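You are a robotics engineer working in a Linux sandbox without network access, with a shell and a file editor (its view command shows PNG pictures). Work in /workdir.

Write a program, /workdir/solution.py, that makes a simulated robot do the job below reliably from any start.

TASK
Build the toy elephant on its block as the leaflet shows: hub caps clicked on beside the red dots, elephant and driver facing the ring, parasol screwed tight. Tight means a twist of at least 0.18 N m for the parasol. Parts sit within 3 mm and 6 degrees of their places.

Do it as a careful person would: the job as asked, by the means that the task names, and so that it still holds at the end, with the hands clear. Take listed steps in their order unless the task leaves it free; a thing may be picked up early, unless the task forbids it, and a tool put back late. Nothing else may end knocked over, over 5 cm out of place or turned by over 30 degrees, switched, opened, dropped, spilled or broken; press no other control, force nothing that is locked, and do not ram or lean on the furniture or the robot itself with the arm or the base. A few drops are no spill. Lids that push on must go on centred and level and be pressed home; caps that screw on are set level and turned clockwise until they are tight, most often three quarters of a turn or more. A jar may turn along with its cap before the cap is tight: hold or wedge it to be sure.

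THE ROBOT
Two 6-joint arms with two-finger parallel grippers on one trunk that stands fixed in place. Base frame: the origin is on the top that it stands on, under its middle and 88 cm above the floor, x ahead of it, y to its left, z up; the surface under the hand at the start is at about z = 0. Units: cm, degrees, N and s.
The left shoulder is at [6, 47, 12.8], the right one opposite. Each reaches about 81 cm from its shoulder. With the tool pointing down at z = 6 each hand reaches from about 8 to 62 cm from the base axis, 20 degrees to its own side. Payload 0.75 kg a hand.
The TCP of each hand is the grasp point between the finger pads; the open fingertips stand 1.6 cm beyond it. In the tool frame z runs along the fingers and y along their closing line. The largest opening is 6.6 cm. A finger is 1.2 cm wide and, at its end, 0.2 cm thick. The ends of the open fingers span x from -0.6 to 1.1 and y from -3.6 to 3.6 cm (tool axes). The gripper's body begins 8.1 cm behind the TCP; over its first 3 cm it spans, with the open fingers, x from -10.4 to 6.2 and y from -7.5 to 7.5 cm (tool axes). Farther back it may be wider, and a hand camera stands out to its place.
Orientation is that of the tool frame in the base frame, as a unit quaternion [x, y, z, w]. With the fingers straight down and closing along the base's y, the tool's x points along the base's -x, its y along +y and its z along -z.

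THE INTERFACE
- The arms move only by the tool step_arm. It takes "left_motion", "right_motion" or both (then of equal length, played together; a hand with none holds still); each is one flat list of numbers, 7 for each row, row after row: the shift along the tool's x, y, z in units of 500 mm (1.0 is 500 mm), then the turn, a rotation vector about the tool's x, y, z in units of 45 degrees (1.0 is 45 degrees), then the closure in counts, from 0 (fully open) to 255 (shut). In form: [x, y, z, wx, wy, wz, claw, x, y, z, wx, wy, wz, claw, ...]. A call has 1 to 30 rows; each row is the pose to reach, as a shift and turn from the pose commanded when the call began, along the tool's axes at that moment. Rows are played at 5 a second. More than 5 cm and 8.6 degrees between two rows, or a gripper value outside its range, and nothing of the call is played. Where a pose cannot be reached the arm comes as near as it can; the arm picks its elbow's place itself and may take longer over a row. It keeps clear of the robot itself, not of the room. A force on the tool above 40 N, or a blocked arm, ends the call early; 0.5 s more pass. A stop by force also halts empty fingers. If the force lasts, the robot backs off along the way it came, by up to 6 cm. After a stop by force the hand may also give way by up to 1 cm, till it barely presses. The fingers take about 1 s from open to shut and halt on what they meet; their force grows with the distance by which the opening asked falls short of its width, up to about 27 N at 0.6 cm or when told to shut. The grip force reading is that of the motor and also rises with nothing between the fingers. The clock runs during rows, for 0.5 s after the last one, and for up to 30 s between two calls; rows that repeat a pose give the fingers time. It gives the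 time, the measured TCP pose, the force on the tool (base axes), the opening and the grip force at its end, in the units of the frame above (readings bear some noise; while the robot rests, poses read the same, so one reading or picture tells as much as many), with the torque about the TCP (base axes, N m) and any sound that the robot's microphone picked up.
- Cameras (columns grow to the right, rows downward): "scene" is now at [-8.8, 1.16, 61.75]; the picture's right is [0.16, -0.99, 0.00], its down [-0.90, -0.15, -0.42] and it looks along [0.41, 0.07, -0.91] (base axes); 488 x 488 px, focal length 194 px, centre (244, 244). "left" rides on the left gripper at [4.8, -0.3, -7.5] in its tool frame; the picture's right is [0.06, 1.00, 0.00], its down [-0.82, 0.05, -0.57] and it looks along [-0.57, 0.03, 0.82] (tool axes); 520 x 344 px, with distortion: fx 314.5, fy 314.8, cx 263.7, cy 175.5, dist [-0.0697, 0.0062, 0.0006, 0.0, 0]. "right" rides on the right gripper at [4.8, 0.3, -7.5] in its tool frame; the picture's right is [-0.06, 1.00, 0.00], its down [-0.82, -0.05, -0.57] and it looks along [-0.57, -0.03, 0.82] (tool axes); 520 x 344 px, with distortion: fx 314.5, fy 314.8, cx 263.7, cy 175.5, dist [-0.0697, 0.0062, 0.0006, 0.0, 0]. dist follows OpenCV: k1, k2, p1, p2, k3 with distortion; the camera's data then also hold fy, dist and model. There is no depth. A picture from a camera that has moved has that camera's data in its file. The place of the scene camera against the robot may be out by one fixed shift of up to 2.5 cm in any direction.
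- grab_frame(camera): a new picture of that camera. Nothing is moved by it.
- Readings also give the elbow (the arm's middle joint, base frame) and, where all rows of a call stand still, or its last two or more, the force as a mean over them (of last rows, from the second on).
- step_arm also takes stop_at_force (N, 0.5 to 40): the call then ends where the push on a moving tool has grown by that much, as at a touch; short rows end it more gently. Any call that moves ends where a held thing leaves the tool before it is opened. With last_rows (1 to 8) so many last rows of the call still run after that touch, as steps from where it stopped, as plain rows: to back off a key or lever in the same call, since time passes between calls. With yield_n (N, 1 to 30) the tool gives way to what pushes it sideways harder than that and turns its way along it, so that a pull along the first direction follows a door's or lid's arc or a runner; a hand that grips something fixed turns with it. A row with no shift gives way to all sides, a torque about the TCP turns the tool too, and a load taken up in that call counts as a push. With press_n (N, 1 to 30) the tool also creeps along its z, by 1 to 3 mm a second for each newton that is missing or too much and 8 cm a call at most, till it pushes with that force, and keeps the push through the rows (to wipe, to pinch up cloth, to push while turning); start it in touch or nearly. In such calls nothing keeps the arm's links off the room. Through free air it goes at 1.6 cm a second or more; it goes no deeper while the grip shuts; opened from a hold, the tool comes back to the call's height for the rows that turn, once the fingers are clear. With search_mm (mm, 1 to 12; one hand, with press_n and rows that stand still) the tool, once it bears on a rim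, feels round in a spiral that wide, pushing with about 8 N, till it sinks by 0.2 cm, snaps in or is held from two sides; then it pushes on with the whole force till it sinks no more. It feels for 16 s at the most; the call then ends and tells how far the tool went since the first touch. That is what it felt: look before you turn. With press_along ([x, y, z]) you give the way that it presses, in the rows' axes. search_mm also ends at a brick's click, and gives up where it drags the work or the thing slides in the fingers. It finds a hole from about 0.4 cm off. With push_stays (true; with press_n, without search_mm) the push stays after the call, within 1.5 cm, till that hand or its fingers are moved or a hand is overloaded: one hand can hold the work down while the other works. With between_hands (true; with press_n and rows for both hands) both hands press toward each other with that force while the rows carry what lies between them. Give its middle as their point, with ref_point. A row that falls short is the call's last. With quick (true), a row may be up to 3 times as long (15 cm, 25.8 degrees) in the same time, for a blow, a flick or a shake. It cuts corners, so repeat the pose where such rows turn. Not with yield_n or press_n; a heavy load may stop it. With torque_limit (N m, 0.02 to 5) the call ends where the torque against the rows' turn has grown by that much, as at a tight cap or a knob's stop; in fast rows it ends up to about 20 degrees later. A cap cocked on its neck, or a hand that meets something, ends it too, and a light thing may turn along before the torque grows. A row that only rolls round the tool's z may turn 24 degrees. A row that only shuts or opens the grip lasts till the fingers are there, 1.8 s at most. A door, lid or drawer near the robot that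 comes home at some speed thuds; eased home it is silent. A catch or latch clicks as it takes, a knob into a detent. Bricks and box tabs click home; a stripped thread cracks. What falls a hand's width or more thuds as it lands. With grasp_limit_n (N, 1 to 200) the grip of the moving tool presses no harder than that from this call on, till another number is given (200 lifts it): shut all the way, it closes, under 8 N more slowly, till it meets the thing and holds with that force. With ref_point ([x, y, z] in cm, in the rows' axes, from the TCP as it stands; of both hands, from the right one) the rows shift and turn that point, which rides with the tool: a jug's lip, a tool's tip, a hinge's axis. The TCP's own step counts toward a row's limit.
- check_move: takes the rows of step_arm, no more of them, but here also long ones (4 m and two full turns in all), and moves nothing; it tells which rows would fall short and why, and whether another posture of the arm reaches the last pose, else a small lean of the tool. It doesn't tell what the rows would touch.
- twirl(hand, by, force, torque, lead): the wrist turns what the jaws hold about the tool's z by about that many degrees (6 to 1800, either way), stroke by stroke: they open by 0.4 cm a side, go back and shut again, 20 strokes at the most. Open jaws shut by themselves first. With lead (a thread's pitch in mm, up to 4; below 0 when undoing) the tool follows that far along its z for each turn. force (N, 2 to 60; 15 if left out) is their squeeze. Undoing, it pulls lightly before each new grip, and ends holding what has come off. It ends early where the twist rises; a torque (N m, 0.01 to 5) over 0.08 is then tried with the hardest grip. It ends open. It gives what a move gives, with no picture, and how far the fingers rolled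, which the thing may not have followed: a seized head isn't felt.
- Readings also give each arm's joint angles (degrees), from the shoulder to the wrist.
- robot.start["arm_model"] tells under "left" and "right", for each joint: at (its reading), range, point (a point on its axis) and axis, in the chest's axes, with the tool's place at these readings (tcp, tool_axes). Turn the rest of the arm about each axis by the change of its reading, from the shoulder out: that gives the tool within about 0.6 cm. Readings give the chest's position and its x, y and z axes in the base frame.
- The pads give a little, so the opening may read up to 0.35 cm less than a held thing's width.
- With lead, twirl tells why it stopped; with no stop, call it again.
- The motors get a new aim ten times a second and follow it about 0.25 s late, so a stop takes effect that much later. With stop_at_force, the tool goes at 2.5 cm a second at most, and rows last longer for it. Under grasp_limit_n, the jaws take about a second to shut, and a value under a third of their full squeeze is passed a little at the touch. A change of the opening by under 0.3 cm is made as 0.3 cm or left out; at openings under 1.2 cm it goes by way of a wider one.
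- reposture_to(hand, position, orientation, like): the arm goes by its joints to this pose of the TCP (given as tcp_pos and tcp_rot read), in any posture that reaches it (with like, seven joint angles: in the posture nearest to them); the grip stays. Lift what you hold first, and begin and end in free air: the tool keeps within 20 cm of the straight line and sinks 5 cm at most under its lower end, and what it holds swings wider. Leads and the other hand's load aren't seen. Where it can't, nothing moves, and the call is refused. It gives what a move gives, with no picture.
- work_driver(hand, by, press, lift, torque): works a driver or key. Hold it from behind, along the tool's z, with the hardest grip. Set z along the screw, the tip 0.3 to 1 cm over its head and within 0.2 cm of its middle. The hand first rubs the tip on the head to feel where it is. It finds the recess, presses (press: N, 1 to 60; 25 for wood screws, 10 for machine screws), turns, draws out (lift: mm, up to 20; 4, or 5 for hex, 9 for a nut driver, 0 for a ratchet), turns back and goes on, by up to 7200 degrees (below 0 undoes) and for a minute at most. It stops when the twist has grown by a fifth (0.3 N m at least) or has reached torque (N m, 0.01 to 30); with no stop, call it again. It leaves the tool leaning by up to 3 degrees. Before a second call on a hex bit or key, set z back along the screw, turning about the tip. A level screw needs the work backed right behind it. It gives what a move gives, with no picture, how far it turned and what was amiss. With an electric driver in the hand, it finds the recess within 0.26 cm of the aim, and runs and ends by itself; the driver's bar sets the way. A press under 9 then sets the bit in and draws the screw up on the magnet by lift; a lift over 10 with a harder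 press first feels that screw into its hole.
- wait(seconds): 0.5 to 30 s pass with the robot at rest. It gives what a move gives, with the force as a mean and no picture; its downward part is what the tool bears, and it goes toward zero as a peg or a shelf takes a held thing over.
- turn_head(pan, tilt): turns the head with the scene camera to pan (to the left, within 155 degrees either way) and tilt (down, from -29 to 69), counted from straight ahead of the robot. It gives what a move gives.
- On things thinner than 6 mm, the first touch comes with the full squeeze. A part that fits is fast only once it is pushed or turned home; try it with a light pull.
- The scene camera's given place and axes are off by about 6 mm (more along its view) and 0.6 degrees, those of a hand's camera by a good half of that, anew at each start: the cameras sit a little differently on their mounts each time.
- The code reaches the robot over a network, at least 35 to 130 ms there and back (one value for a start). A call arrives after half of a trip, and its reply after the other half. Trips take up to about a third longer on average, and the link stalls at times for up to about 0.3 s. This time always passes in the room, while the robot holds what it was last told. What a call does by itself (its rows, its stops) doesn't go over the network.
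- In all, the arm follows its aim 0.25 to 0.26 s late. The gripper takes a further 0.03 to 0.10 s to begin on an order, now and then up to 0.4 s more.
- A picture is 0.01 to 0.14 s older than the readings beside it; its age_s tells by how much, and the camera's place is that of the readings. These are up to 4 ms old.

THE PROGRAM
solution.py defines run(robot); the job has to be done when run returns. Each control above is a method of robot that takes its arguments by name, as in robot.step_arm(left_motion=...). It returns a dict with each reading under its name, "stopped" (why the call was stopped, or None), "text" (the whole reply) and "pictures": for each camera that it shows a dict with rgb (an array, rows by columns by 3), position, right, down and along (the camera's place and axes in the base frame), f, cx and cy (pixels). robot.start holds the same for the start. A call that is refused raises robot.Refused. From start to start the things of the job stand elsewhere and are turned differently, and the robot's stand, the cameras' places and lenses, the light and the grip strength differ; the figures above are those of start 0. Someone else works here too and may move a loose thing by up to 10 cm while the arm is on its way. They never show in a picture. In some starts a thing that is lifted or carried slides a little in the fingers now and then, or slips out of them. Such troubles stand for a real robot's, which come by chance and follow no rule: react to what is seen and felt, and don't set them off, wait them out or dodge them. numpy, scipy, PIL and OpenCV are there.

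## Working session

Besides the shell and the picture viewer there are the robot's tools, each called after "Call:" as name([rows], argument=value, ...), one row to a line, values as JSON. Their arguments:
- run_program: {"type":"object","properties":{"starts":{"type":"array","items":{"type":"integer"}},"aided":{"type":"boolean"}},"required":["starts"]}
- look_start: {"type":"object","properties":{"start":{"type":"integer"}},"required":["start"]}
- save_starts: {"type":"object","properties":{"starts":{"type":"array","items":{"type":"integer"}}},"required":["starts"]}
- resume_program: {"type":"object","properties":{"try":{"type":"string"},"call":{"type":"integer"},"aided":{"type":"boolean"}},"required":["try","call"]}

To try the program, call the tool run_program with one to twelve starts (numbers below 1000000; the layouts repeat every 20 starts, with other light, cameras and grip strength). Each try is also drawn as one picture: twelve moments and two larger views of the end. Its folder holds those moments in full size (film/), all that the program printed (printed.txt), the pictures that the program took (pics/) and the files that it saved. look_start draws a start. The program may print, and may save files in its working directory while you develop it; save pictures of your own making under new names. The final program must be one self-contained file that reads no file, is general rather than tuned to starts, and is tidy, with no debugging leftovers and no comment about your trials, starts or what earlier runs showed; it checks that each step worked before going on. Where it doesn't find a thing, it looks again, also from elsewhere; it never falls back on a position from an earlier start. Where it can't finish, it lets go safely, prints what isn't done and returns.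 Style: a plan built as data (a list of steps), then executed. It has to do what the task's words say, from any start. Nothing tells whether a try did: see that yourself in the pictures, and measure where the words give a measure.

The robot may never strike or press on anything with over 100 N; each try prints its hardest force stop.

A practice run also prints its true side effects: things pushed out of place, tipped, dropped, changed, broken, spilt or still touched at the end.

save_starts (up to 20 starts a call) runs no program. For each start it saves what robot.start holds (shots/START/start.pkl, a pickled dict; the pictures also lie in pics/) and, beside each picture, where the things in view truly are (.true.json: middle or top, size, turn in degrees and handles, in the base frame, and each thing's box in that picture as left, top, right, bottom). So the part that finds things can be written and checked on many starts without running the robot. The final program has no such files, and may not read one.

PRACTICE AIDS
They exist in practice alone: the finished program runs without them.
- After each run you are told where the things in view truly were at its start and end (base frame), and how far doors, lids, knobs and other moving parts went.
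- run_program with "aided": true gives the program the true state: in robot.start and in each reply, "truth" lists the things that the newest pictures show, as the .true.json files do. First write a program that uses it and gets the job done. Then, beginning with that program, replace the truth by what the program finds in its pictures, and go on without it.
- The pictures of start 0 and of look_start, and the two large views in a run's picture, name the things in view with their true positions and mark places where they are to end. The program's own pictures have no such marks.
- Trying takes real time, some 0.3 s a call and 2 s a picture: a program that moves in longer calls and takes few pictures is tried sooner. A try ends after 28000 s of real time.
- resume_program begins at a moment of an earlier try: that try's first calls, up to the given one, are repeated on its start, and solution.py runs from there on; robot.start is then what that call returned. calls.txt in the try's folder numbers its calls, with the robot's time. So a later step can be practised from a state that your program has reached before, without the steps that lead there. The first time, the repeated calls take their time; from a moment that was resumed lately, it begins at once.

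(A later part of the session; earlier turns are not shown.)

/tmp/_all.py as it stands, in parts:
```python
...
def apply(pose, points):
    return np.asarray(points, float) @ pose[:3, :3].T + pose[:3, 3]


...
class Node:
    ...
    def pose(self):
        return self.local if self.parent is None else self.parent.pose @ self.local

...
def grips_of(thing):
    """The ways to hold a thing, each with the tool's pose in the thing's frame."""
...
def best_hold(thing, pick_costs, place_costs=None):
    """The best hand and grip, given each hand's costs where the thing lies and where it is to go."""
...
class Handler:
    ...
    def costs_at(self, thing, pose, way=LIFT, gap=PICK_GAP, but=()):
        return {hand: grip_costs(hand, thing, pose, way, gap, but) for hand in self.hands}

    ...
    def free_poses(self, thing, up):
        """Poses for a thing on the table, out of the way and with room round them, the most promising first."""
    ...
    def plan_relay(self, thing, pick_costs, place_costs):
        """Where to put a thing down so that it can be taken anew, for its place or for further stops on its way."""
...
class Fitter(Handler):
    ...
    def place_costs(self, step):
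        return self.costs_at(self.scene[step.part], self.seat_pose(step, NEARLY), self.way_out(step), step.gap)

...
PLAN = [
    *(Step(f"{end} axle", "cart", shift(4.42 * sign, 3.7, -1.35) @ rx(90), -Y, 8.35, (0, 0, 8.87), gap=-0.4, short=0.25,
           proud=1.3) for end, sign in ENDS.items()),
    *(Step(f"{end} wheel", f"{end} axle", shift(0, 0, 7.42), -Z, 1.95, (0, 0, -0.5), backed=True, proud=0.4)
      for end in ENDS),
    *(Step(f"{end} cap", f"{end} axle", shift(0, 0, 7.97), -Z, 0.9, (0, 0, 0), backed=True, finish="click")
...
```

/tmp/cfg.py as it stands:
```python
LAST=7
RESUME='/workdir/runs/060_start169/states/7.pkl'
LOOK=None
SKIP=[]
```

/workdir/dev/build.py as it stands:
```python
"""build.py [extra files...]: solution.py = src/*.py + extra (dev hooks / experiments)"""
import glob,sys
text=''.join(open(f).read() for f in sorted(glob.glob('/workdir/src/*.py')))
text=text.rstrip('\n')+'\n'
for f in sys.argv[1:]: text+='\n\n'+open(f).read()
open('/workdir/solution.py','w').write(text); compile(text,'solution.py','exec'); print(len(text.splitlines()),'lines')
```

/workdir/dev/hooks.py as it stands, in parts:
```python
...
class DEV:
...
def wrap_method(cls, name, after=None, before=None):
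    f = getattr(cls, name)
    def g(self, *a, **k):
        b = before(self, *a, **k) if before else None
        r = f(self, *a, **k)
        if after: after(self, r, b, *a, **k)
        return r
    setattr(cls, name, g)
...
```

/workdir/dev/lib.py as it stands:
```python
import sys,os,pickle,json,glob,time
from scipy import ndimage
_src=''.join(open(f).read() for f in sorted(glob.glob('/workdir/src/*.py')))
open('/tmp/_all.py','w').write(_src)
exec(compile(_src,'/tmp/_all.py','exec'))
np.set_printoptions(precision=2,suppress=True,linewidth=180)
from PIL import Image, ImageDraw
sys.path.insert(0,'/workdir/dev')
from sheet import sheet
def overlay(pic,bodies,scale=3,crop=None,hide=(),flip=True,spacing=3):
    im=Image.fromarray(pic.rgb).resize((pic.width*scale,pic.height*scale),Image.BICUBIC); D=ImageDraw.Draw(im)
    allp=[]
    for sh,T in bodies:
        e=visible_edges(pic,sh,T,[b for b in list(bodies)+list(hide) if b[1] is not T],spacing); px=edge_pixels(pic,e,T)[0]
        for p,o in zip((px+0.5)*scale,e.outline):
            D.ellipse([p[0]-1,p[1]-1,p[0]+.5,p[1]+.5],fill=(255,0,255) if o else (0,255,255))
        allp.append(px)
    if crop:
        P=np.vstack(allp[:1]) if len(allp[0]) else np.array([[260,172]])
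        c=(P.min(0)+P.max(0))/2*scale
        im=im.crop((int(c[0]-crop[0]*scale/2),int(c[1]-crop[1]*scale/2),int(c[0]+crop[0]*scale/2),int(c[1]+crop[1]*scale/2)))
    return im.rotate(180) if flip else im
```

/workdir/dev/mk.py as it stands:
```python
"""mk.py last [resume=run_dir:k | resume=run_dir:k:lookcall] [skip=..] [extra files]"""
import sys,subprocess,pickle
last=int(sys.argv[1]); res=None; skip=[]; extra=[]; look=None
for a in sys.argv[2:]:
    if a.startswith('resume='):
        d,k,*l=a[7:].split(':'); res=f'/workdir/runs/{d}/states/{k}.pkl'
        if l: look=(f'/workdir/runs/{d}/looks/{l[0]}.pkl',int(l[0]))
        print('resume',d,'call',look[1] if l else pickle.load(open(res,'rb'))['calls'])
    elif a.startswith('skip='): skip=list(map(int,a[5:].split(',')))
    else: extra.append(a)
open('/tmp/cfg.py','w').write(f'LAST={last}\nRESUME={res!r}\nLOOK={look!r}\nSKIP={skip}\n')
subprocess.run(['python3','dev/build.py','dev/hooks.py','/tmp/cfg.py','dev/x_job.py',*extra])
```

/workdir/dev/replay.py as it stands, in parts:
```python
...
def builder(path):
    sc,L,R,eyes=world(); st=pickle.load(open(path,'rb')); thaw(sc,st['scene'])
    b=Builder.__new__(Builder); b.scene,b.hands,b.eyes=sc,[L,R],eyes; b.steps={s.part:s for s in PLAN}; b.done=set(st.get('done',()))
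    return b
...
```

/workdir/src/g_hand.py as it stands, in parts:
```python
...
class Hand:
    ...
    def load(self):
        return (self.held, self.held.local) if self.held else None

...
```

```bash
cd /workdir; cat src/h_eyes.py; cat dev/x_job.py; cat dev/hooks.py; grep -n "robot.start" src/*
```

```text
# ---------------------------------------------------------------- looking

DOWN = np.diag([-1.0, 1, -1, 1])


class Eyes:
    """Takes the pictures and keeps the scene true to them."""

    def __init__(self, robot, scene):
        self.robot, self.scene = robot, scene
        self.hands = list(scene.hands.values())
        self.head = scene.add(Camera("scene", np.eye(4)), spread_of(1.4, 0.5))
        self.finger_looks = dict.fromkeys(SIDES, 0)

    def picture(self, camera):
        picture = Picture(self.robot.grab_frame(camera=camera.name)["pictures"][camera.name])
        if camera is self.head:
            camera.local, camera.mount = picture.read_pose @ inv(camera.mount) @ camera.local, picture.read_pose
        else:
            self.scene.hands[camera.name].take_pose(picture.read_pose @ inv(camera.mount))
        if camera.table_tint is None:
            camera.table_tint = picture.measure_table()
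        picture.table_tint = camera.table_tint
        return picture

    def look(self, hand, slacks=None):
        """Measures all that a hand's camera shows; tells for each thing whether it was there."""
        scene, camera = self.scene, hand.camera
        picture = self.last = self.picture(camera)
        if not hand.held and self.finger_looks[hand.side] < 4:
            fit, accept = scene.fit(camera, picture, hand.tool, hand.fingers, [], 0)
            if fit.share > 0.3:
                self.finger_looks[hand.side] += 1
                accept()
        seen = scene.measure_all(camera, picture, slacks or {})
        for thing, there in seen.items():
            telling = thing.fit.points > 40 and not LEAST_SHARE - 0.06 < thing.fit.share < SURE_SHARE
            if telling or there and thing.fit.share > GOOD_SHARE:
                thing.confirmed = there or (thing.confirmed and thing.name in STEADY)
        return seen

    def viewpoints(self, hands, point, distance, elevation, across, hidden):
        """Postures from which a hand's camera sees a point, as (hand, joints), the best first."""
        options = []
        grid = np.array(list(product(range(0, 360, 15), (-24, -12, 0, 12, 24), (1, 1.25, 1.6))))
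        for hand in hands:
            mount = hand.camera.local
            poses = np.array([shift(point) @ rz(turned) @ ry(elevation + raised - 55) @ DOWN
                              @ shift(-mount[:3, 3] - mount[:3, 2] * distance * far) for turned, raised, far in grid])
            joints = hand.joints_to(poses)
            costs = hand.awkwardness(joints) + abs(grid[:, 1]) / 15 + 4 * (grid[:, 2] - 1)
            costs += 0.004 * np.nan_to_num(travel(hand.joints, joints))
            costs += 5 * ((poses @ mount)[:, :3, 2] @ across) ** 2
            options += [(cost, hand, j, pose @ mount) for cost, j, pose in zip(costs, joints, poses) if cost < np.inf]
        for _, hand, joints, camera in sorted(options, key=lambda option: option[0]):
            blockers = [(shape, inv(camera) @ hand.camera.pose @ pose)
                        for shape, pose in self.scene.bodies(hand.camera, hidden, everything=True)
                        if shape is not hand.fingers or pose[2, 3] > 12]
            if not covered(apply(inv(camera), [point]), blockers, 0.5)[0] and hand.clearance(joints)[0] > 2.0:
                yield hand, joints

    def go_and_see(self, point, distance, elevation, across=np.zeros(3), hidden=(), hands=None):
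        """Brings a free hand's camera to bear on a point, if it can across some direction; gives that hand."""
        free = [hand for hand in hands or self.hands if not hand.held]
        for hand, joints in islice(self.viewpoints(free, point, distance, elevation, across, hidden), 6):
            with suppress(NoWay):
                hand.travel_to(joints, 2.0, opening=FULL_OPENING)
                return hand
        return None

    def overview(self, tilt=58):
        """A picture of the whole table, with the hands out of the way."""
        for hand in self.hands:
            hand.park()
        if abs(self.hands[0].reply["head pan, tilt"] - np.array([0, tilt])).max() > 2:
            self.hands[0].call("turn_head", pan=0, tilt=tilt)
        return self.picture(self.head)

    def confirm(self, thing):
        """Has a close look at where a thing should be, and for it round about."""
        distance = min(19 + thing.shape.radius, 11 + 4 * thing.shape.radius)
        view = dict(point=thing.middle, distance=distance, elevation=55, hidden=self.scene.family(thing))
        nearest = min(self.hands, key=lambda hand: norm(SHOULDER[hand.side] - thing.middle))
        nearest.other.park()
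        hand = self.go_and_see(**view, hands=[nearest])
        if not hand:
            nearest.park()
            hand = self.go_and_see(**view)
        thing.confirmed = False
        if hand:
            seen = self.look(hand, {thing: thing.on_table(thing.pose, 0.5, 10)})
            nested = bool(thing.parent and seen.get(thing))
            thing.confirmed |= nested and thing.name in STEADY
            if not thing.confirmed and self.scene.search(hand.camera, self.last, thing, surely=nested):
                self.look(hand)
            else:
                thing.confirmed |= nested
        if not thing.confirmed:
            self.scene.forget(thing)
        return thing.confirmed

    def study(self, thing):
        """Looks closely at a nearly round thing from its side, to tell which way it faces."""
        for _ in range(3):
            hand = self.go_and_see(thing.middle, 14, 60, thing.pose[:3, 0], [thing])
            if not hand or not self.look(hand, {thing: thing.on_table(thing.pose, 0.4, 5)}).get(thing):
                return
            if abs(self.scene.find_turn(hand.camera, self.last, thing)) < 30:
                return

    def survey(self):
        """Finds everything on the table, or makes sure that it is still where it was."""
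        scene = self.scene
        picture = self.overview()
        loose = [thing for thing in scene.things.values() if thing not in scene.family(scene["cart"])[1:]]
        for thing in loose:
            if thing.found and thing.parent is None and thing.name not in STEADY:
                fit = scene.fit(self.head, picture, thing, thing.shape, scene.bodies(self.head, [thing]), 0)[0]
                thing.confirmed &= fit.points < 20 or fit.share > HEAD_SHARE
        for thing in loose:
            if not thing.found and (thing.name not in NESTS or thing.name == "parasol"):
                scene.search(self.head, picture, thing)
        for thing in sorted(loose[1:], key=lambda thing: (thing.parent is not None, thing.middle[1])):
            if thing.found and not thing.confirmed:
                self.confirm(thing)
        for thing in loose:
            if not thing.found:
                self.hunt(thing)

    def rummage(self, thing, place):
        """Looks from two sides for a thing that has fallen near a place; tells whether it is there."""
        tracers, way = [], np.zeros(3)
        nearest = min(self.hands, key=lambda hand: norm(SHOULDER[hand.side] - place))
        nearest.other.park()
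        for elevation in (70, 50):
            hand = self.go_and_see((*place[:2], 2), 25, elevation, way, hands=[nearest])
            if not hand:
                return False
            self.look(hand)
            tracers.append(Tracer(self.last, hand.camera.pose, self.scene.bodies(hand.camera)))
            way = hand.camera.pose[:3, 2]
        return self.scene.trace(tracers, thing, place) and self.confirm(thing)

    def hunt(self, thing):
        """Looks for a thing that is not where it was, from the head and then with the hands."""
        scene, last_place = self.scene, None if thing.new else thing.middle
        scene.forget(thing)
        if thing.name in NESTS and thing.last_seen is None and scene[NESTS[thing.name][0]].found:
            scene.nest(thing, 4)
            if self.confirm(thing):
                return
        picture = self.overview()
        if scene.search(self.head, picture, thing) and (thing.name == "leaflet" or self.confirm(thing)):
            return
        taken = shadow(picture, scene.bodies(self.head), 1) | ~picture.table_area(self.head.pose)
        places = [place for place, _ in seeds(picture, self.head.pose, thing.shape, taken)][:3]
        grid = [np.array([x, y, 0.0]) for x in (10, 27, 44) for y in range(-38, 39, 19) if np.hypot(x, y) > 12]
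        if last_place is not None:
            if self.rummage(thing, last_place):
                return
            places = [last_place * (1, 1, 0), *places]
            grid.sort(key=lambda place: norm(place - last_place))
        for place in places + grid:
            nearest = min(self.hands, key=lambda hand: norm(SHOULDER[hand.side] - place))
            nearest.other.park()
            hand = self.go_and_see(place + Z, 30, 70, hands=[nearest])
            if hand:
                self.look(hand)
                if scene.search(hand.camera, self.last, thing) and self.confirm(thing):
                    return
        fixtures = [scene[name] for name in (*FIXTURES, "block") if scene[name].found]
        if thing.new or not any(self.rummage(thing, fixture.middle) for fixture in fixtures):
            raise Trouble(f"the {thing.name} is nowhere to be seen")


def _mis(b, step):
    p, base = b.scene[step.part], b.scene[step.base]
    pose = inv(base.pose) @ p.pose
    alike = min(look_alikes(p), key=lambda t: norm(twist_of(inv(step.seat @ t) @ pose)[3:]))
    off = apply(pose @ inv(alike), step.tip) - apply(step.seat, step.tip)
    _, _, cov = b.scene.relative(base, p)
    _, aside, _ = b.misfit(step, step.tip); return 'tip left %.2f' % b.misfit(step).left, 'aside', aside, 'rot', b.seat_pose(step)[:3,:3] @ twist_of(inv(step.seat) @ pose @ inv(alike))[3:]
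    J = pose[:3, :3] @ adjoint(shift(-apply(inv(alike), step.tip)))[:3]
    return 'tip', off, 'sd', np.sqrt(np.diag(J @ cov @ J.T)), 'rot', step.seat[:3,:3] @ twist_of(inv(step.seat) @ pose @ inv(alike))[3:]
def _after_look(self, seen, b, hand, slacks=None, **k):
    st = DEV.step
    if st and DEV.job.scene[st.part].found and norm(DEV.job.scene[st.part].pose[:3,3] - (DEV.job.scene[st.base].pose @ st.seat)[:3,3]) < st.travel + 4:
        log('   ', *_mis(DEV.job, st))
wrap_method(Eyes, 'look', _after_look)
def _after_follow(self, r, b, path, pace=1.0, free=True, **k):
    log('move', self.side, 'rows/pace', pace, 'err', (tool_pose(self.side, self.joints) - tool_pose(self.side, path[-1]))[:3, 3], 'at', self.tool.pose[:3, 3], 'F', self.force, 'op %.2f' % self.opening, *(['TWIST %.2f' % (self.torque @ self.tool.pose[:3, 2] / self.tool.pose[2, 2]), 'Mz', self.torque[2]] if pace == 1.1 else []), *(['local', twist_of(self.held.local)] if self.held and 0 else []))
wrap_method(Hand, 'follow', _after_follow)
wrap_method(Hand, 'grip', lambda self, r, b, opening, *a, **k: log('grip', self.side, '%.2f ->' % opening, self.opening, self.reply[self.side + '_grip_force']))
wrap_method(Handler, 'approach', None, lambda self, part, hold: log('PICK', part.name, hold.hand.side, 'cost %.1f' % hold.cost, 'lean', round(np.degrees(np.arctan2(-hold.grip.pose[0,2], -hold.grip.pose[2,2]))), 'z', (part.pose @ hold.turned @ hold.grip.pose)[:3, 2]))
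def save_state(b, k):
    os.makedirs('states', exist_ok=True)
    pickle.dump(dict(scene=freeze(b.scene), start=DEV.start, k=k, calls=DEV.calls, eyes=b.eyes.finger_looks, done=set(b.done), reply={h.side: {a: v for a, v in h.reply.items() if a != 'pictures'} for h in b.hands}), open(f'states/{k}.pkl', 'wb'))
    log('STATE', k)
def begin(robot):
    robot = Spy(robot); DEV.step = None
    if RESUME:
        st = pickle.load(open(RESUME, 'rb')); robot.start = st['start']; DEV.calls = st['calls']
        if LOOK: st['scene'] = pickle.load(open(LOOK[0], 'rb'))['after']; DEV.calls = LOOK[1]
    DEV.start = robot.start
    b = DEV.job = Builder(robot, [s for k, s in enumerate(PLAN) if k not in SKIP and k < LAST])
    if RESUME:
        thaw(b.scene, st['scene']); b.eyes.finger_looks = st['eyes']; b.done = {n for n in st.get('done', {s.part for s in PLAN[:st['k']]}) if n in b.steps}
        for h in b.hands: h.reply = st['reply'][h.side]
        real = Hand.take_aim
        Hand.take_aim = lambda self, joints, **o: real(self, self.joints)
    return b, 0
DEV.saved = 0
def _before_advance(self):
    save_state(self, DEV.saved); DEV.saved += 1
wrap_method(Builder, 'free_hands', None, _before_advance)
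def _m(self, step): m = self.misfit(step); return np.array([m.left, norm(m.aside), m.turned])
def _before_step(self, step): DEV.step = step; log('STEP', step.part)
wrap_method(Builder, 'carry_out', lambda self, r, b, step: log('DONE', step.part, _m(self, step)), _before_step)
wrap_method(Builder, 'inspect', lambda self, r, b, step: log('INSPECT', step.part, self.scene[step.part].confirmed, _m(self, step)))
wrap_method(Eyes, 'confirm', lambda self, r, b, thing: log('CONFIRM', thing.name, r))
wrap_method(Eyes, 'hunt', None, lambda self, thing: log('HUNT', thing.name))
wrap_method(Handler, 'put_down', None, lambda self, hand, pose: log('PUT', hand.held.name, pose[:3, 3], pose[2, :3]))
wrap_method(Handler, 'slide_aside', None, lambda self, f, *a: log('SLIDE', f.name))
_fit = Scene.fit
def _fit_logged(self, camera, picture, node, *a):
    r = _fit(self, camera, picture, node, *a)
    if camera.name == 'scene': log('headfit', node.name, '%.2f/%d' % (r[0].share, r[0].points))
    return r
Scene.fit = _fit_logged
def run(robot):
    try:
        b, first = begin(robot)
        undone = b.build(); log('END', undone, 'cpu %.0f' % time.process_time())
        print('undone', undone, 'calls', DEV.calls)
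    except Exception:
        log(traceback.format_exc()); print(traceback.format_exc()[-300:])
DEV.trace = open('trace.pkl', 'wb')
def _after_play(self, r, b, aims, **k):
    pickle.dump(dict(call=DEV.calls, side=self.side, done=r, aim=np.array(self.aim), last=np.array(aims[-1]), first=np.array(aims[0]), n=len(aims), q=self.joints.copy(), F=self.force, M=np.array(self.reply[self.side + '_torque']), held=self.held and self.held.name, lag=self.lag.copy()), DEV.trace); DEV.trace.flush()
wrap_method(Hand, 'play', _after_play)
wrap_method(Handler, 'rake_out', lambda self, r, b, thing: log('RAKED', thing.name, thing.middle), lambda self, thing: log('RAKE', thing.name, thing.middle))
wrap_method(Eyes, 'rummage', lambda self, r, b, thing, place: log('RUMMAGE', thing.name, place, r, thing.middle))
# ======== development hooks (never part of the final program)
import pickle, time, os, sys, traceback
np.set_printoptions(precision=2, suppress=True, linewidth=200)
LOG = open('log.txt', 'w', buffering=1)
def log(*a): print(f'[{DEV.calls} {DEV.clock:.0f}]', *a, file=LOG)
class DEV:
    calls = 0; clock = 0; looks = 0; job = None; cpu = 0
class Spy:
    def __init__(s, robot): s.r = robot; s.start = robot.start; s.Refused = robot.Refused
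    def __getattr__(s, k):
        def f(**kw):
            r = getattr(s.r, k)(**kw); DEV.calls += 1; DEV.clock = r.get('clock', DEV.clock)
            known = ('stopped','text','clock','pictures','chest position','chest axes','head pan, tilt','truth','taken','stops so far')
            odd = {a: b for a, b in r.items() if a not in known and 'joints allow' not in a and not a.split('_', 1)[-1] in ('tcp_pos','tcp_rot','ft_force','torque','opening','grip_force','joint angles','elbow','mean force','mean torque')}
            if r.get('stopped') or odd: log('REPLY', k, r.get('stopped'), odd)
            if k == 'grab_frame': DEV.frame = r['pictures'][kw['camera']]
            return r
        return f
def freeze(scene):
    idx = {id(n): i for i, n in enumerate(scene.nodes)}
    enc = lambda v: ('@node', idx[id(v)]) if isinstance(v, Node) else v
    skip = ('kind', 'shape', 'fit', 'slot', 'robot', 'scene', 'linkage', 'tool', 'camera', 'reply')
    d = lambda o: {k: enc(v) for k, v in vars(o).items() if k not in skip}
    return dict(cov=scene.cov.copy(), nodes=[d(n) for n in scene.nodes], hands={s: d(h) for s, h in scene.hands.items()})
def thaw(scene, st):
    dec = lambda v: scene.nodes[v[1]] if isinstance(v, tuple) and len(v) == 2 and isinstance(v[0], str) and v[0] == '@node' else v
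    scene.cov = st['cov'].copy()
    for o, d in [*zip(scene.nodes, st['nodes']), *((scene.hands[s], st['hands'][s]) for s in SIDES)]:
        for k, v in d.items(): setattr(o, k, dec(v))
def wrap_method(cls, name, after=None, before=None):
    f = getattr(cls, name)
    def g(self, *a, **k):
        b = before(self, *a, **k) if before else None
        r = f(self, *a, **k)
        if after: after(self, r, b, *a, **k)
        return r
    setattr(cls, name, g)
def _look_before(self, hand, slacks=None, **k):
    return pickle.dumps(freeze(self.scene)), {t.name: v for t, v in (slacks or {}).items()}, time.process_time()
def _look_after(self, seen, b, hand, slacks=None, **k):
    os.makedirs('looks', exist_ok=True)
    pickle.dump(dict(side=hand.side, before=b[0], slacks=b[1], after=freeze(self.scene), frame=DEV.frame), open(f'looks/{DEV.calls}.pkl', 'wb'))
    log('look', hand.side, ' '.join(f"{t.name.replace(' ','_')}:{t.fit.share:.2f}/{t.fit.points}{'' if v else '?' if v is None else '!'}" for t, v in seen.items()), 'cpu %.1f' % (time.process_time() - b[2]))
wrap_method(Eyes, 'look', _look_after, _look_before)
def _search_after(self, r, b, camera, picture, thing, **k):
    log('search', camera.name, thing.name, r, *((thing.middle, 'up', thing.pose[2, :3], 'share %.2f' % thing.fit.share) if r else ()))
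    os.makedirs('looks', exist_ok=True)
    pickle.dump(dict(side=camera.name, before=b, thing=thing.name, after=freeze(self), frame=DEV.frame), open(f'looks/{DEV.calls}_{thing.name.replace(" ","_")}.pkl', 'wb'))
wrap_method(Scene, 'search', _search_after, lambda self, *a, **k: pickle.dumps(freeze(self)))
_trouble_init = Trouble.__init__
def _ti(self, *a): _trouble_init(self, *a); log('TROUBLE', *a)
Trouble.__init__ = _ti
src/g_hand.py:68:        mount = inv(self.read_pose(robot.start)) @ Picture(robot.start["pictures"][side]).read_pose
src/g_hand.py:70:        self.linkage.joints = joints_for(side, self.read_pose(robot.start))
src/g_hand.py:71:        self.take_reading(robot.start)
```

```bash
cd /workdir; sed -i 's/^    b = DEV.job = Builder(robot, \[s for k, s in enumerate(PLAN) if k not in SKIP and k < LAST\])$/    b = DEV.job = Builder(robot, [s for k, s in enumerate(PLAN) if k not in SKIP and k < LAST]); b.steps = {s.part: s for s in PLAN}; DEV.last = LAST/' dev/x_job.py; cat >> dev/x_job.py <<'E'
def _stop_at(self, step):
    if PLAN.index(step) >= DEV.last: raise SystemError('enough')
wrap_method(Builder, 'carry_out', None, _stop_at)
E
python3 dev/mk.py 2
```

```text
2720 lines
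```

Call:
resume_program(try="062_start179", call=0)

```text
refused: call: 1 to 99 in that try
```

Call:
save_starts(starts=[179])

```text
shots/179: start.pkl, pics/000_scene.true.json, pics/000_right.true.json, pics/000_left.true.json
```

```bash
cd /workdir; cat > /tmp/fresh.py <<'E'
_begin = begin
def begin(robot):
    class Wrapped:
        start = pickle.load(open('/workdir/shots/179/start.pkl', 'rb'))
        def __getattr__(s, k): return getattr(robot, k)
    return _begin(Wrapped())
E
python3 dev/mk.py 2 /tmp/fresh.py; sed -n 55,130p src/g_hand.py
```

```text
2728 lines
            near = norm(np.maximum(abs(points - shape.middle) - shape.half, 0), axis=-1) - radii < room
            distances = shape.tree.query(points[near], distance_upper_bound=most + 5, eps=0.1)[0]
            room[near] = np.minimum(room[near], distances - radii[near])
    return room


class Hand:
    """One arm with its gripper and camera."""

    def __init__(self, robot, scene, side):
        self.robot, self.scene, self.side = robot, scene, side
        self.linkage = scene.add(Linkage(side), JOINT_OFFSETS)
        self.tool = scene.add(Node(parent=self.linkage), SWAY)
        mount = inv(self.read_pose(robot.start)) @ Picture(robot.start["pictures"][side]).read_pose
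        self.camera = scene.add(Camera(side, mount, self.tool), spread_of((0.2, 0.2, 0.35), 0.25))
        self.linkage.joints = joints_for(side, self.read_pose(robot.start))
        self.take_reading(robot.start)
        self.aim, self.claw, self.held, self.width = self.joints, 0, None, 0
        self.mishaps = []
        # Friction leaves each joint this far from its aim after it has moved down, and after it has moved up.
        self.lag = np.array([(0.12, 2.0, 0.75, 0.15, 0.18, 0.17), (-0.1, 0.08, -0.02, -0.14, -0.19, -0.17)])
        scene.hands[side] = self

    @property
    def joints(self):
        return self.linkage.joints

    @property
    def fingers(self):
        return shape_of(finger_solids, self.opening)

    @property
    def other(self):
        return self.scene.hands[SIDES[1 - SIDES.index(self.side)]]

    def read_pose(self, reply):
        pose = shift(reply[f"{self.side}_tcp_pos"])
        pose[:3, :3] = Rotation.from_quat(reply[f"{self.side}_tcp_rot"]).as_matrix()
        return pose

    def take_reading(self, reply):
        self.opening = reply[f"{self.side}_opening"]
        self.force, self.torque = np.array(reply[f"{self.side}_ft_force"]), np.array(reply[f"{self.side}_torque"])
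        self.take_pose(self.read_pose(reply))

    def take_pose(self, read_pose):
        joints = joints_for(self.side, read_pose)
        self.scene.fade(self.tool, np.exp(-norm(joints - self.joints) / 120), SWAY)
        self.scene.loosen(self.tool, JITTER)
        self.linkage.joints = joints
        self.linkage.correct(0)

    def joints_to(self, pose):
        """The joint readings at which the tool truly has this pose, or these poses."""
        return joints_for(self.side, pose @ inv(self.tool.local)) - self.linkage.offsets

    def pose_at(self, joints):
        return tool_pose(self.side, joints + self.linkage.offsets) @ self.tool.local

    def call(self, method, **arguments):
        try:
            reply = getattr(self.robot, method)(**arguments)
        except self.robot.Refused as refusal:
            raise Trouble(f"the robot refused a move: {refusal}") from None
        for hand in self.scene.hands.values():
            hand.take_reading(reply)
        self.reply = reply
        self.scene.sounds += str(reply.get("heard", ""))
        return reply

    def play(self, aims, **options):
        """Plays one row for each set of joint aims; tells whether the arm went through with them."""
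        paces = [1.0] + [1.35] * len(aims)
        aims = np.vstack([spaced(self.side, np.array(leg), pace, ease=False)[1:]
                          for *leg, pace in zip([self.aim, *aims], aims, paces)])
        for first in range(0, len(aims), 30):
```

Call:
resume_program(try="062_start179", call=1)

```text
start 179: the program ran to its end; ended at 223 s after 108 calls; force stops 0; side effects: none; picture: runs/068_start179/film.png
truly, at the start (base frame, cm): wheeled axle middle [7.1, 15.3, 3.0], turned 96.0 degrees; spoked wheel middle [7.4, -12.7, 3.0], turned 17.0 degrees; wheeled axle middle [13.9, 16.0, 3.0], turned 96.0 degrees; spoked wheel middle [13.9, -10.8, 3.0], turned 17.0 degrees; brass elephant middle [35.8, 17.3, 5.0], turned 24.0 degrees; red saddle middle [35.0, 35.3, 1.7], turned -180.0 degrees; round seat middle [16.9, 29.3, 1.0], turned 15.0 degrees; elephant driver middle [39.3, -1.8, 2.0], turned 47.0 degrees; parasol middle [19.8, -33.7, 2.4], turned 158.0 degrees; toy cart middle [26.8, -2.0, 4.7], turned -90.0 degrees; toy elephant leaflet middle [54.8, -3.4, 13.3], turned -89.0 degrees; parasol block middle [36.6, -27.0, 1.0], turned -90.0 degrees; wheel rack middle [11.6, -14.6, 1.2], turned -73.0 degrees; axle rest middle [10.5, 15.8, 1.6], turned -84.0 degrees
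truly, at the end (base frame, cm): wheeled axle middle [23.3, -2.2, 4.3], turned 0.0 degrees; spoked wheel middle [7.4, -12.7, 3.0], turned 17.0 degrees; wheeled axle middle [32.1, -2.2, 4.3], turned 0.0 degrees; spoked wheel middle [13.9, -10.8, 3.0], turned 17.0 degrees; brass elephant middle [30.0, 23.9, 5.0], turned -89.0 degrees; red saddle middle [35.0, 35.3, 1.7], turned -180.0 degrees; round seat middle [16.9, 29.3, 1.0], turned 15.0 degrees; elephant driver middle [39.3, -1.8, 2.0], turned 47.0 degrees; parasol middle [19.8, -33.7, 2.4], turned 158.0 degrees; parasol block middle [36.6, -27.0, 1.0], turned -90.0 degrees
ion.py", line 2623, in g
    b = before(self, *a, **k) if before else None
        ~~~~~~^^^^^^^^^^^^^^^
  File "solution.py", line 2719, in _stop_at
    if PLAN.index(step) >= DEV.last: raise SystemError('enough')
                                     ^^^^^^^^^^^^^^^^^^^^^^^^^^^
SystemError: enough
```

```bash
cd /workdir; grep -v "^\S* \S*     " runs/068_start179/log.txt | grep -v " move " | cut -c1-220 | head -70; ls runs/068_start179/looks | head -30
```

```text
[2 4] STATE 0
[4 6] search scene leaflet True [56.58 -3.14 13.25] up [-0. -0.  1.] share 0.83
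[4 6] search scene block True [29.11 -1.9   2.71] up [ 0. -0.  1.] share 0.75
[4 6] search scene rest True [11.59 15.89  1.57] up [0. 0. 1.] share 0.74
[4 6] search scene rack True [ 12.94 -14.57   1.21] up [-0. -0.  1.] share 0.73
[4 6] search scene elephant True [37.2  17.64  4.92] up [-0. -0.  1.] share 0.75
[4 6] search scene saddle True [36.28 35.54  1.72] up [ 0. -0.  1.] share 0.75
[4 6] search scene holder True [ 38.41 -27.19   1.  ] up [ 0. -0.  1.] share 0.80
[4 6] search scene parasol True [ 21.1 -33.7   2.4] up [ 1.    0.   -0.02] share 0.75
[4 6] search scene seat True [18.1  29.58  0.98] up [-0. -0.  1.] share 0.74
[4 6] search scene driver True [40.85 -1.56  1.97] up [0. 0. 1.] share 0.00
[7 21] look right rack:0.67/131 parasol:0.67/171 rear_wheel:0.00/0? front_wheel:0.70/41 front_cap:0.00/7? rear_cap:0.75/23? cpu 0.2
[7 21] CONFIRM parasol True
[9 26] look right holder:0.84/167 rack:0.66/18? front_wheel:0.00/7? block:0.77/68 front_cap:0.60/31 cpu 0.2
[9 26] CONFIRM holder True
[11 30] look right cart:0.67/203 block:0.67/206 driver:0.67/150 elephant:0.68/157 cpu 0.2
[11 30] CONFIRM driver True
[15 43] look left rest:0.73/451 rear_axle:0.66/154 rack:0.69/80 front_axle:0.68/139 seat:0.68/197 front_wheel:0.60/100 rear_wheel:0.00/0? rear_cap:0.62/32 front_cap:0.00/11? cpu 0.3
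[15 43] CONFIRM rest True
[18 52] look left saddle:0.75/249 elephant:0.66/244 cpu 0.1
[18 52] CONFIRM saddle True
[18 52] STEP front axle
[18 52] PICK front axle left cost 6.0 lean -100 z [-0.32 -0.19 -0.93]
[19 55] grip left 5.56 -> 5.6 0.1
[21 61] look left rest:0.78/445 rear_axle:0.59/181 front_axle:0.62/343 rack:0.71/153 rear_wheel:0.64/78 cpu 0.2
[23 64] look left rest:0.77/451 rear_axle:0.62/165 front_axle:0.61/389 rack:0.77/113 rear_wheel:0.66/21? cpu 0.1
[24 66] grip left 5.96 -> 6.01 0.1
[29 74] look left rest:0.76/443 front_axle:0.59/456 rear_axle:0.30/99! cpu 1.0
[32 81] grip left 0.00 -> 4.67 31.9
[34 84] look left rest:0.59/333 front_axle:0.64/465 rear_axle:0.32/310! rack:0.71/170 rear_wheel:0.59/80 cpu 1.0
[36 89] look left cart:0.72/246 front_axle:0.65/467 block:0.70/135 rack:0.60/132 driver:0.00/0? front_wheel:0.58/68 rear_wheel:0.00/0? cpu 0.1
[39 94] look left cart:0.72/253 front_axle:0.65/467 block:0.71/145 rack:0.57/113 driver:0.00/0? holder:0.00/5? front_wheel:0.61/28 cpu 0.1
[42 98] look left cart:0.71/259 front_axle:0.64/470 block:0.72/130 rack:0.58/117 driver:0.00/0? holder:0.82/14? front_wheel:0.63/36 cpu 0.2
[44 100] look left cart:0.71/277 front_axle:0.64/464 block:0.70/129 rack:0.58/111 driver:0.00/0? holder:0.39/20? front_wheel:0.61/36 cpu 0.1
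[46 105] look left cart:0.71/313 front_axle:0.60/421 block:0.63/72 rack:0.63/159 driver:0.66/54 holder:0.79/41 front_wheel:0.63/49 rear_wheel:0.00/0? cpu 0.2
[48 108] look left cart:0.69/347 front_axle:0.55/401 block:0.73/186 rack:0.68/207 holder:0.82/47 front_wheel:0.00/0? driver:0.68/52 rear_wheel:0.00/0? front_cap:0.71/58 cpu 0.2
[50 112] grip left 5.47 -> 5.47 0.1
[52 115] look left cart:0.75/372 rack:0.58/208 front_axle:0.61/276 block:0.75/201 holder:0.81/69 front_wheel:0.71/40 driver:0.65/83 rear_wheel:0.62/89 parasol:0.77/63 front_cap:0.71/63 rear_cap:0.00/0? cpu 0.2
[52 115] DONE front axle [0.42 0.04 1.55]
[52 115] STATE 1
[53 116] grip left 6.60 -> 6.57 0.1
[55 122] headfit rest 0.68/131
[55 122] headfit rack 0.75/160
[55 122] headfit elephant 0.72/92
[55 122] headfit saddle 0.71/51
[55 122] headfit holder 0.78/34
[55 122] headfit parasol 0.71/39
[55 122] headfit seat 0.73/40
[55 122] headfit driver 0.00/9
[57 129] look left rest:0.65/483 rear_axle:0.63/189 rack:0.75/94 front_axle:0.00/10? cart:0.63/36 block:0.60/19? front_wheel:0.00/0? seat:0.74/98 front_cap:0.00/0? rear_wheel:0.35/33! cpu 0.2
[57 129] CONFIRM rear axle True
[57 129] STEP rear axle
[57 129] RAKE elephant [36.13 17.41  4.92]
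[57 129] RAKED elephant [36.13 17.41  4.92]
[57 129] PICK elephant left cost 0.0 lean 0 z [ 0. -0. -1.]
[59 136] look left elephant:0.66/521 cart:0.75/110 block:0.70/17? driver:0.69/89 front_axle:0.72/24? cpu 0.2
[61 138] look left elephant:0.64/515 block:0.00/6? cart:0.73/73 driver:0.70/92 cpu 0.2
[62 140] grip left 6.60 -> 6.57 0.0
[64 142] look left elephant:0.62/540 block:0.85/12? driver:0.65/67 cart:0.65/40 cpu 0.2
[65 144] grip left 0.00 -> 4.9 32.0
[67 147] look left elephant:0.61/539 cart:0.77/38 block:0.75/31 driver:0.68/75 front_axle:0.74/19? cpu 0.2
[67 147] PUT elephant [32.35 24.    0.5 ] [0. 0. 1.]
[70 156] look left elephant:0.61/538 rest:0.62/156 rear_axle:0.64/110 seat:0.72/62 saddle:0.70/125 cpu 0.3
[74 163] grip left 6.60 -> 6.6 0.0
[76 166] look left elephant:0.70/526 rest:0.68/405 rear_axle:0.67/141 seat:0.67/145 saddle:0.67/135 cpu 0.2
[76 166] PICK rear axle left cost 2.2 lean -100 z [-0.33 -0.2  -0.92]
[78 173] look left rest:0.72/574 rear_axle:0.59/334 rack:0.61/210 block:0.44/56 front_axle:0.38/100 rear_wheel:0.50/111 front_wheel:0.46/94 cart:0.00/3? front_cap:0.00/1? cpu 0.4
[80 176] look left rest:0.72/609 rear_axle:0.59/381 rack:0.63/185 rear_wheel:0.57/113 front_wheel:0.47/55 rear_cap:0.45/14? cpu 0.1
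[81 177] grip left 6.60 -> 6.6 0.0
[83 180] look left rest:0.71/542 rear_axle:0.56/453 rack:0.75/127 rear_wheel:0.63/49 cpu 0.2
101.pkl
105.pkl
11.pkl
15.pkl
18.pkl
21.pkl
23.pkl
29.pkl
34.pkl
36.pkl
39.pkl
42.pkl
44.pkl
46.pkl
48.pkl
4_block.pkl
4_driver.pkl
4_elephant.pkl
4_holder.pkl
4_leaflet.pkl
4_parasol.pkl
4_rack.pkl
4_rest.pkl
4_saddle.pkl
4_seat.pkl
52.pkl
57.pkl
59.pkl
61.pkl
64.pkl
```

```bash
cd /workdir; python3 dev/mk.py 2 resume=068_start179:0:15
```

```text
2720 lines
resume 068_start179 call 15
```

Call:
resume_program(try="062_start179", call=16)

```text
start 179: the program ran to its end; ended at 212 s after 45 calls; force stops 0; side effects: none; picture: runs/069_start179/film.png
truly, at the start (base frame, cm): wheeled axle middle [7.1, 15.3, 3.0], turned 96.0 degrees; spoked wheel middle [7.4, -12.7, 3.0], turned 17.0 degrees; wheeled axle middle [13.9, 16.0, 3.0], turned 96.0 degrees; spoked wheel middle [13.9, -10.8, 3.0], turned 17.0 degrees; brass elephant middle [35.8, 17.3, 5.0], turned 24.0 degrees; red saddle middle [35.0, 35.3, 1.7], turned -180.0 degrees; round seat middle [16.9, 29.3, 1.0], turned 15.0 degrees; elephant driver middle [39.3, -1.8, 2.0], turned 47.0 degrees; parasol middle [19.8, -33.7, 2.4], turned 158.0 degrees; toy cart middle [26.8, -2.0, 4.7], turned -90.0 degrees; toy elephant leaflet middle [54.8, -3.4, 13.3], turned -89.0 degrees; parasol block middle [36.6, -27.0, 1.0], turned -90.0 degrees; wheel rack middle [11.6, -14.6, 1.2], turned -73.0 degrees; axle rest middle [10.5, 15.8, 1.6], turned -84.0 degrees
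truly, at the end (base frame, cm): wheeled axle middle [7.1, 15.3, 3.0], turned 96.0 degrees; spoked wheel middle [7.4, -12.7, 3.0], turned 17.0 degrees; wheeled axle middle [13.9, 16.0, 3.0], turned 96.0 degrees; spoked wheel middle [13.9, -10.8, 3.0], turned 17.0 degrees; brass elephant middle [28.1, 13.6, 2.7], turned 100.0 degrees; red saddle middle [35.0, 35.3, 1.7], turned -180.0 degrees; round seat middle [16.9, 29.3, 1.0], turned 15.0 degrees; elephant driver middle [39.3, -1.8, 2.0], turned 47.0 degrees; parasol middle [19.8, -33.7, 2.4], turned 158.0 degrees; parasol block middle [36.6, -27.0, 1.0], turned -90.0 degrees
Setback: the elephant cannot be moved out of the way.
Setback: the elephant cannot be moved out of the way.
Setback: the elephant cannot be moved out of the way.
Setback: the elephant cannot be moved out of the way.
Setback: the elephant cannot be moved out of the way.
Setback: the elephant cannot be moved out of the way.
Setback: the elephant cannot be moved out of the way.
undone ['front axle', 'rear axle', 'front wheel', 'rear wheel', 'front cap', 'rear cap', 'elephant', 'saddle', 'seat', 'driver', 'parasol'] calls 60
```

```bash
cd /workdir; grep -v "^\S* \S*     " runs/069_start179/log.txt | grep -v " move " | cut -c1-220 | head -60; ls runs/069_start179/states; cat > /tmp/t2.py <<'E'
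exec(open('/workdir/dev/replay.py').read())
b=builder('/workdir/runs/069_start179/states/2.pkl'); el=b.scene['elephant']; print(el.pose.round(2), el.middle)
t=time.time()
pc=b.costs_at(el,el.pose); gs=grips_of(el)
for h in b.hands:
    print(h.side)
    for g,c in zip(gs,pc[h]):
        if c.min()<np.inf: print(g.middle,g.width,g.pose[:3,2].round(2),g.pose[:3,0].round(2),g.cost,c.round(1))
pl=b.place_costs(b.steps['elephant']); print(best_hold(el,pl).cost)
r=b.plan_relay(el,pc,pl); print(r.cost,r.pose,time.time()-t)
E
python3 /tmp/t2.py
```

```text
[17 55] STATE 0
[20 62] headfit rest 0.75/116
[20 62] headfit rack 0.75/161
[20 62] headfit elephant 0.14/88
[20 62] headfit saddle 0.74/49
[20 62] headfit holder 0.78/34
[20 62] headfit parasol 0.71/38
[20 62] headfit seat 0.76/40
[20 62] headfit driver 0.00/9
[22 67] look left elephant:0.02/385! cart:0.71/162 block:0.76/106 rest:0.56/216 rear_axle:0.51/88 driver:0.69/65 front_wheel:0.00/0? cpu 2.2
[22 67] search left elephant True [28.36 13.81  2.84] up [-0.08 -1.    0.02] share 0.63
[23 67] look left elephant:0.63/369 cart:0.71/158 block:0.76/114 rest:0.57/218 rear_axle:0.57/92 driver:0.72/67 front_wheel:0.00/0? cpu 0.1
[23 67] CONFIRM elephant True
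[25 76] look left saddle:0.74/250 cpu 0.1
[25 76] CONFIRM saddle True
[25 76] STEP front axle
[25 76] RAKE elephant [28.34 13.83  2.82]
[25 76] RAKED elephant [28.34 13.83  2.82]
[25 76] TROUBLE the elephant cannot be moved out of the way
[25 76] STATE 1
[27 84] headfit rest 0.75/118
[27 84] headfit rack 0.75/160
[27 84] headfit elephant 0.71/91
[27 84] headfit saddle 0.74/49
[27 84] headfit holder 0.77/34
[27 84] headfit parasol 0.71/39
[27 84] headfit seat 0.76/40
[27 84] headfit driver 0.00/9
[30 92] look left rest:0.68/473 rear_axle:0.62/157 front_axle:0.66/137 elephant:0.66/302 rack:0.67/71 seat:0.65/139 front_wheel:0.56/96 rear_wheel:0.00/0? rear_cap:0.71/33 front_cap:0.52/15? cpu 0.2
[30 92] CONFIRM rest True
[30 92] STEP front axle
[30 92] RAKE elephant [28.25 13.83  2.8 ]
[30 92] RAKED elephant [28.25 13.83  2.8 ]
[30 92] TROUBLE the elephant cannot be moved out of the way
[30 92] STATE 2
[33 103] headfit rest 0.75/120
[33 103] headfit rack 0.75/161
[33 103] headfit elephant 0.73/94
[33 103] headfit saddle 0.74/49
[33 103] headfit holder 0.78/34
[33 103] headfit parasol 0.71/39
[33 103] headfit seat 0.74/40
[33 103] headfit driver 0.00/9
[36 112] look left rest:0.66/421 rear_axle:0.64/166 front_axle:0.65/137 seat:0.62/170 cpu 0.1
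[36 112] CONFIRM rest True
[36 112] STEP front axle
[36 112] RAKE elephant [28.25 13.8   2.8 ]
[36 112] RAKED elephant [28.25 13.8   2.8 ]
[36 112] TROUBLE the elephant cannot be moved out of the way
[36 112] STATE 3
[39 125] headfit rest 0.75/120
[39 125] headfit rack 0.75/160
[39 125] headfit elephant 0.75/95
[39 125] headfit saddle 0.74/49
[39 125] headfit holder 0.77/34
[39 125] headfit parasol 0.71/39
[39 125] headfit seat 0.75/40
[39 125] headfit driver 0.00/9
[41 131] look left rest:0.68/472 elephant:0.66/376 rear_axle:0.61/186 front_axle:0.65/170 block:0.00/7? cart:0.67/58 front_wheel:0.55/76 cpu 0.2
[41 131] CONFIRM rest True
0.pkl
1.pkl
2.pkl
3.pkl
4.pkl
5.pkl
6.pkl
7.pkl
[[-0.42  0.02 -0.91 31.28]
 [ 0.9  -0.08 -0.42 17.81]
 [-0.08 -1.    0.02  2.54]
 [ 0.    0.    0.    1.  ]] [28.25 13.83  2.8 ]
left
[ 0.1  -0.65  5.64] 4.4 [ 0.17  0.98 -0.  ] [-0.98  0.17 -0.  ] 6.4 [2.]
[ 0.1  -0.65  5.64] 4.4 [ 0.  1. -0.] [-1.  0.  0.] 6.0 [1.6]
[ 0.1  -0.65  5.64] 4.4 [-0.17  0.98 -0.  ] [-0.98 -0.17  0.  ] 6.4 [1.]
[ 0.1  -0.65  5.64] 4.4 [-0.34  0.94 -0.  ] [-0.94 -0.34  0.  ] 6.8 [0.6]
[ 0.1  -0.65  5.64] 4.4 [-0.34  0.94 -0.  ] [ 0.94  0.34 -0.  ] 6.8 [0.3]
[ 0.1  -0.65  5.64] 4.4 [-0.17  0.98 -0.  ] [ 0.98  0.17 -0.  ] 6.4 [0.]
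[ 0.1  -0.65  5.64] 4.4 [ 0.  1. -0.] [ 1. -0.  0.] 6.0 [0.]
[ 0.1  -0.65  5.64] 4.4 [ 0.17  0.98 -0.  ] [ 0.98 -0.17  0.  ] 6.4 [0.]
[ 0.1  -0.65  5.64] 4.4 [ 0.34  0.94 -0.  ] [ 0.94 -0.34  0.  ] 6.8 [0.]
right
0.0
inf [[ 0.5  -0.87  0.   13.17]
 [ 0.87  0.5   0.    2.03]
 [ 0.    0.    1.    0.5 ]
 [ 0.    0.    0.    1.  ]] 4.11397385597229
```

```bash
cd /workdir; cat > /tmp/t3.py <<'E'
exec(open('/workdir/dev/replay.py').read())
b=builder('/workdir/runs/069_start179/states/2.pkl'); el=b.scene['elephant']; gs=grips_of(el)
pc=b.costs_at(el,el.pose)
pl=b.place_costs(b.steps['elephant'])
for h in b.hands:
    for g,c in zip(gs,pl[h]):
        if c.min()<np.inf and g.width<4.5: print('place',h.side,g.middle,g.pose[:3,2].round(2),g.pose[:3,0].round(2),c.round(1))
t=time.time()
for up in el.kind.ups[2:]:
    for k,poses in enumerate(b.free_poses(el,up)):
        out=[]
        for p in poses:
            c=b.costs_at(el,p); out.append((best_hold(el,pc,c).cost,best_hold(el,c,pl).cost))
        out=np.array(out); print(k,apply(poses[0],el.shape.middle).round(0),len(poses),'reach %.1f onward %.1f both %.1f'%(out[:,0].min(),out[:,1].min(),out.sum(1).min()),'%.1f'%(time.time()-t))
E
python3 /tmp/t3.py
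```

```text
place left [0.1  0.65 5.64] [-0.34 -0.94 -0.  ] [ 0.94 -0.34 -0.  ] [0.]
place left [0.1  0.65 5.64] [-0.17 -0.98 -0.  ] [ 0.98 -0.17 -0.  ] [0.]
place left [0.1  0.65 5.64] [-0. -1. -0.] [ 1. -0.  0.] [0.2]
place left [0.1  0.65 5.64] [ 0.17 -0.98 -0.  ] [0.98 0.17 0.  ] [0.8]
place left [0.1  0.65 5.64] [ 0.17 -0.98 -0.  ] [-0.98 -0.17 -0.  ] [0.7]
place left [0.1  0.65 5.64] [ 0. -1. -0.] [-1.  0.  0.] [0.1]
place left [0.1  0.65 5.64] [-0.17 -0.98 -0.  ] [-0.98  0.17  0.  ] [0.]
place left [0.1  0.65 5.64] [-0.34 -0.94 -0.  ] [-0.94  0.34  0.  ] [0.]
place right [ 0.1  -0.65  5.64] [ 0.17  0.98 -0.  ] [-0.98  0.17 -0.  ] [1.5]
place right [ 0.1  -0.65  5.64] [ 0.  1. -0.] [-1.  0.  0.] [0.7]
place right [ 0.1  -0.65  5.64] [-0.17  0.98 -0.  ] [-0.98 -0.17  0.  ] [0.1]
place right [ 0.1  -0.65  5.64] [-0.34  0.94 -0.  ] [-0.94 -0.34  0.  ] [0.]
place right [ 0.1  -0.65  5.64] [-0.34  0.94 -0.  ] [ 0.94  0.34 -0.  ] [0.]
place right [ 0.1  -0.65  5.64] [-0.17  0.98 -0.  ] [ 0.98  0.17 -0.  ] [0.1]
place right [ 0.1  -0.65  5.64] [ 0.  1. -0.] [ 1. -0.  0.] [0.8]
place right [ 0.1  -0.65  5.64] [ 0.17  0.98 -0.  ] [ 0.98 -0.17  0.  ] [1.7]
0 [12.  0.  3.] 1 reach inf onward inf both inf 0.1
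1 [30. 24.  3.] 12 reach 6.0 onward inf both inf 0.4
2 [ 27. -21.   3.] 2 reach inf onward 6.5 both inf 0.5
3 [24. 21.  3.] 1 reach 6.0 onward inf both inf 0.5
4 [39. 24.  3.] 12 reach 6.0 onward inf both inf 0.6
5 [ 21. -24.   3.] 2 reach inf onward 6.5 both inf 0.7
6 [27. 30.  3.] 4 reach 6.3 onward inf both inf 0.9
7 [ 27. -30.   3.] 1 reach inf onward 7.2 both inf 0.9
8 [ 33. -39.   3.] 12 reach inf onward 6.5 both inf 1.0
9 [ 12. -27.   3.] 2 reach inf onward 8.4 both inf 1.1
10 [ 45. -39.   3.] 12 reach inf onward 6.5 both inf 1.2
11 [ 6. 27.  3.] 1 reach 9.1 onward inf both inf 1.3
12 [  6. -30.   3.] 5 reach inf onward 9.5 both inf 1.4
13 [ 39. -36.   3.] 2 reach inf onward 6.5 both inf 1.4
14 [24. 36.  3.] 5 reach 7.3 onward inf both inf 1.5
15 [ 39. -18.   3.] 1 reach inf onward 6.5 both inf 1.9
16 [42. 30.  3.] 2 reach 6.0 onward inf both inf 1.9
17 [42. 39.  3.] 1 reach 6.7 onward inf both inf 2.0
18 [ 24. -39.   3.] 1 reach inf onward 9.3 both inf 2.1
```

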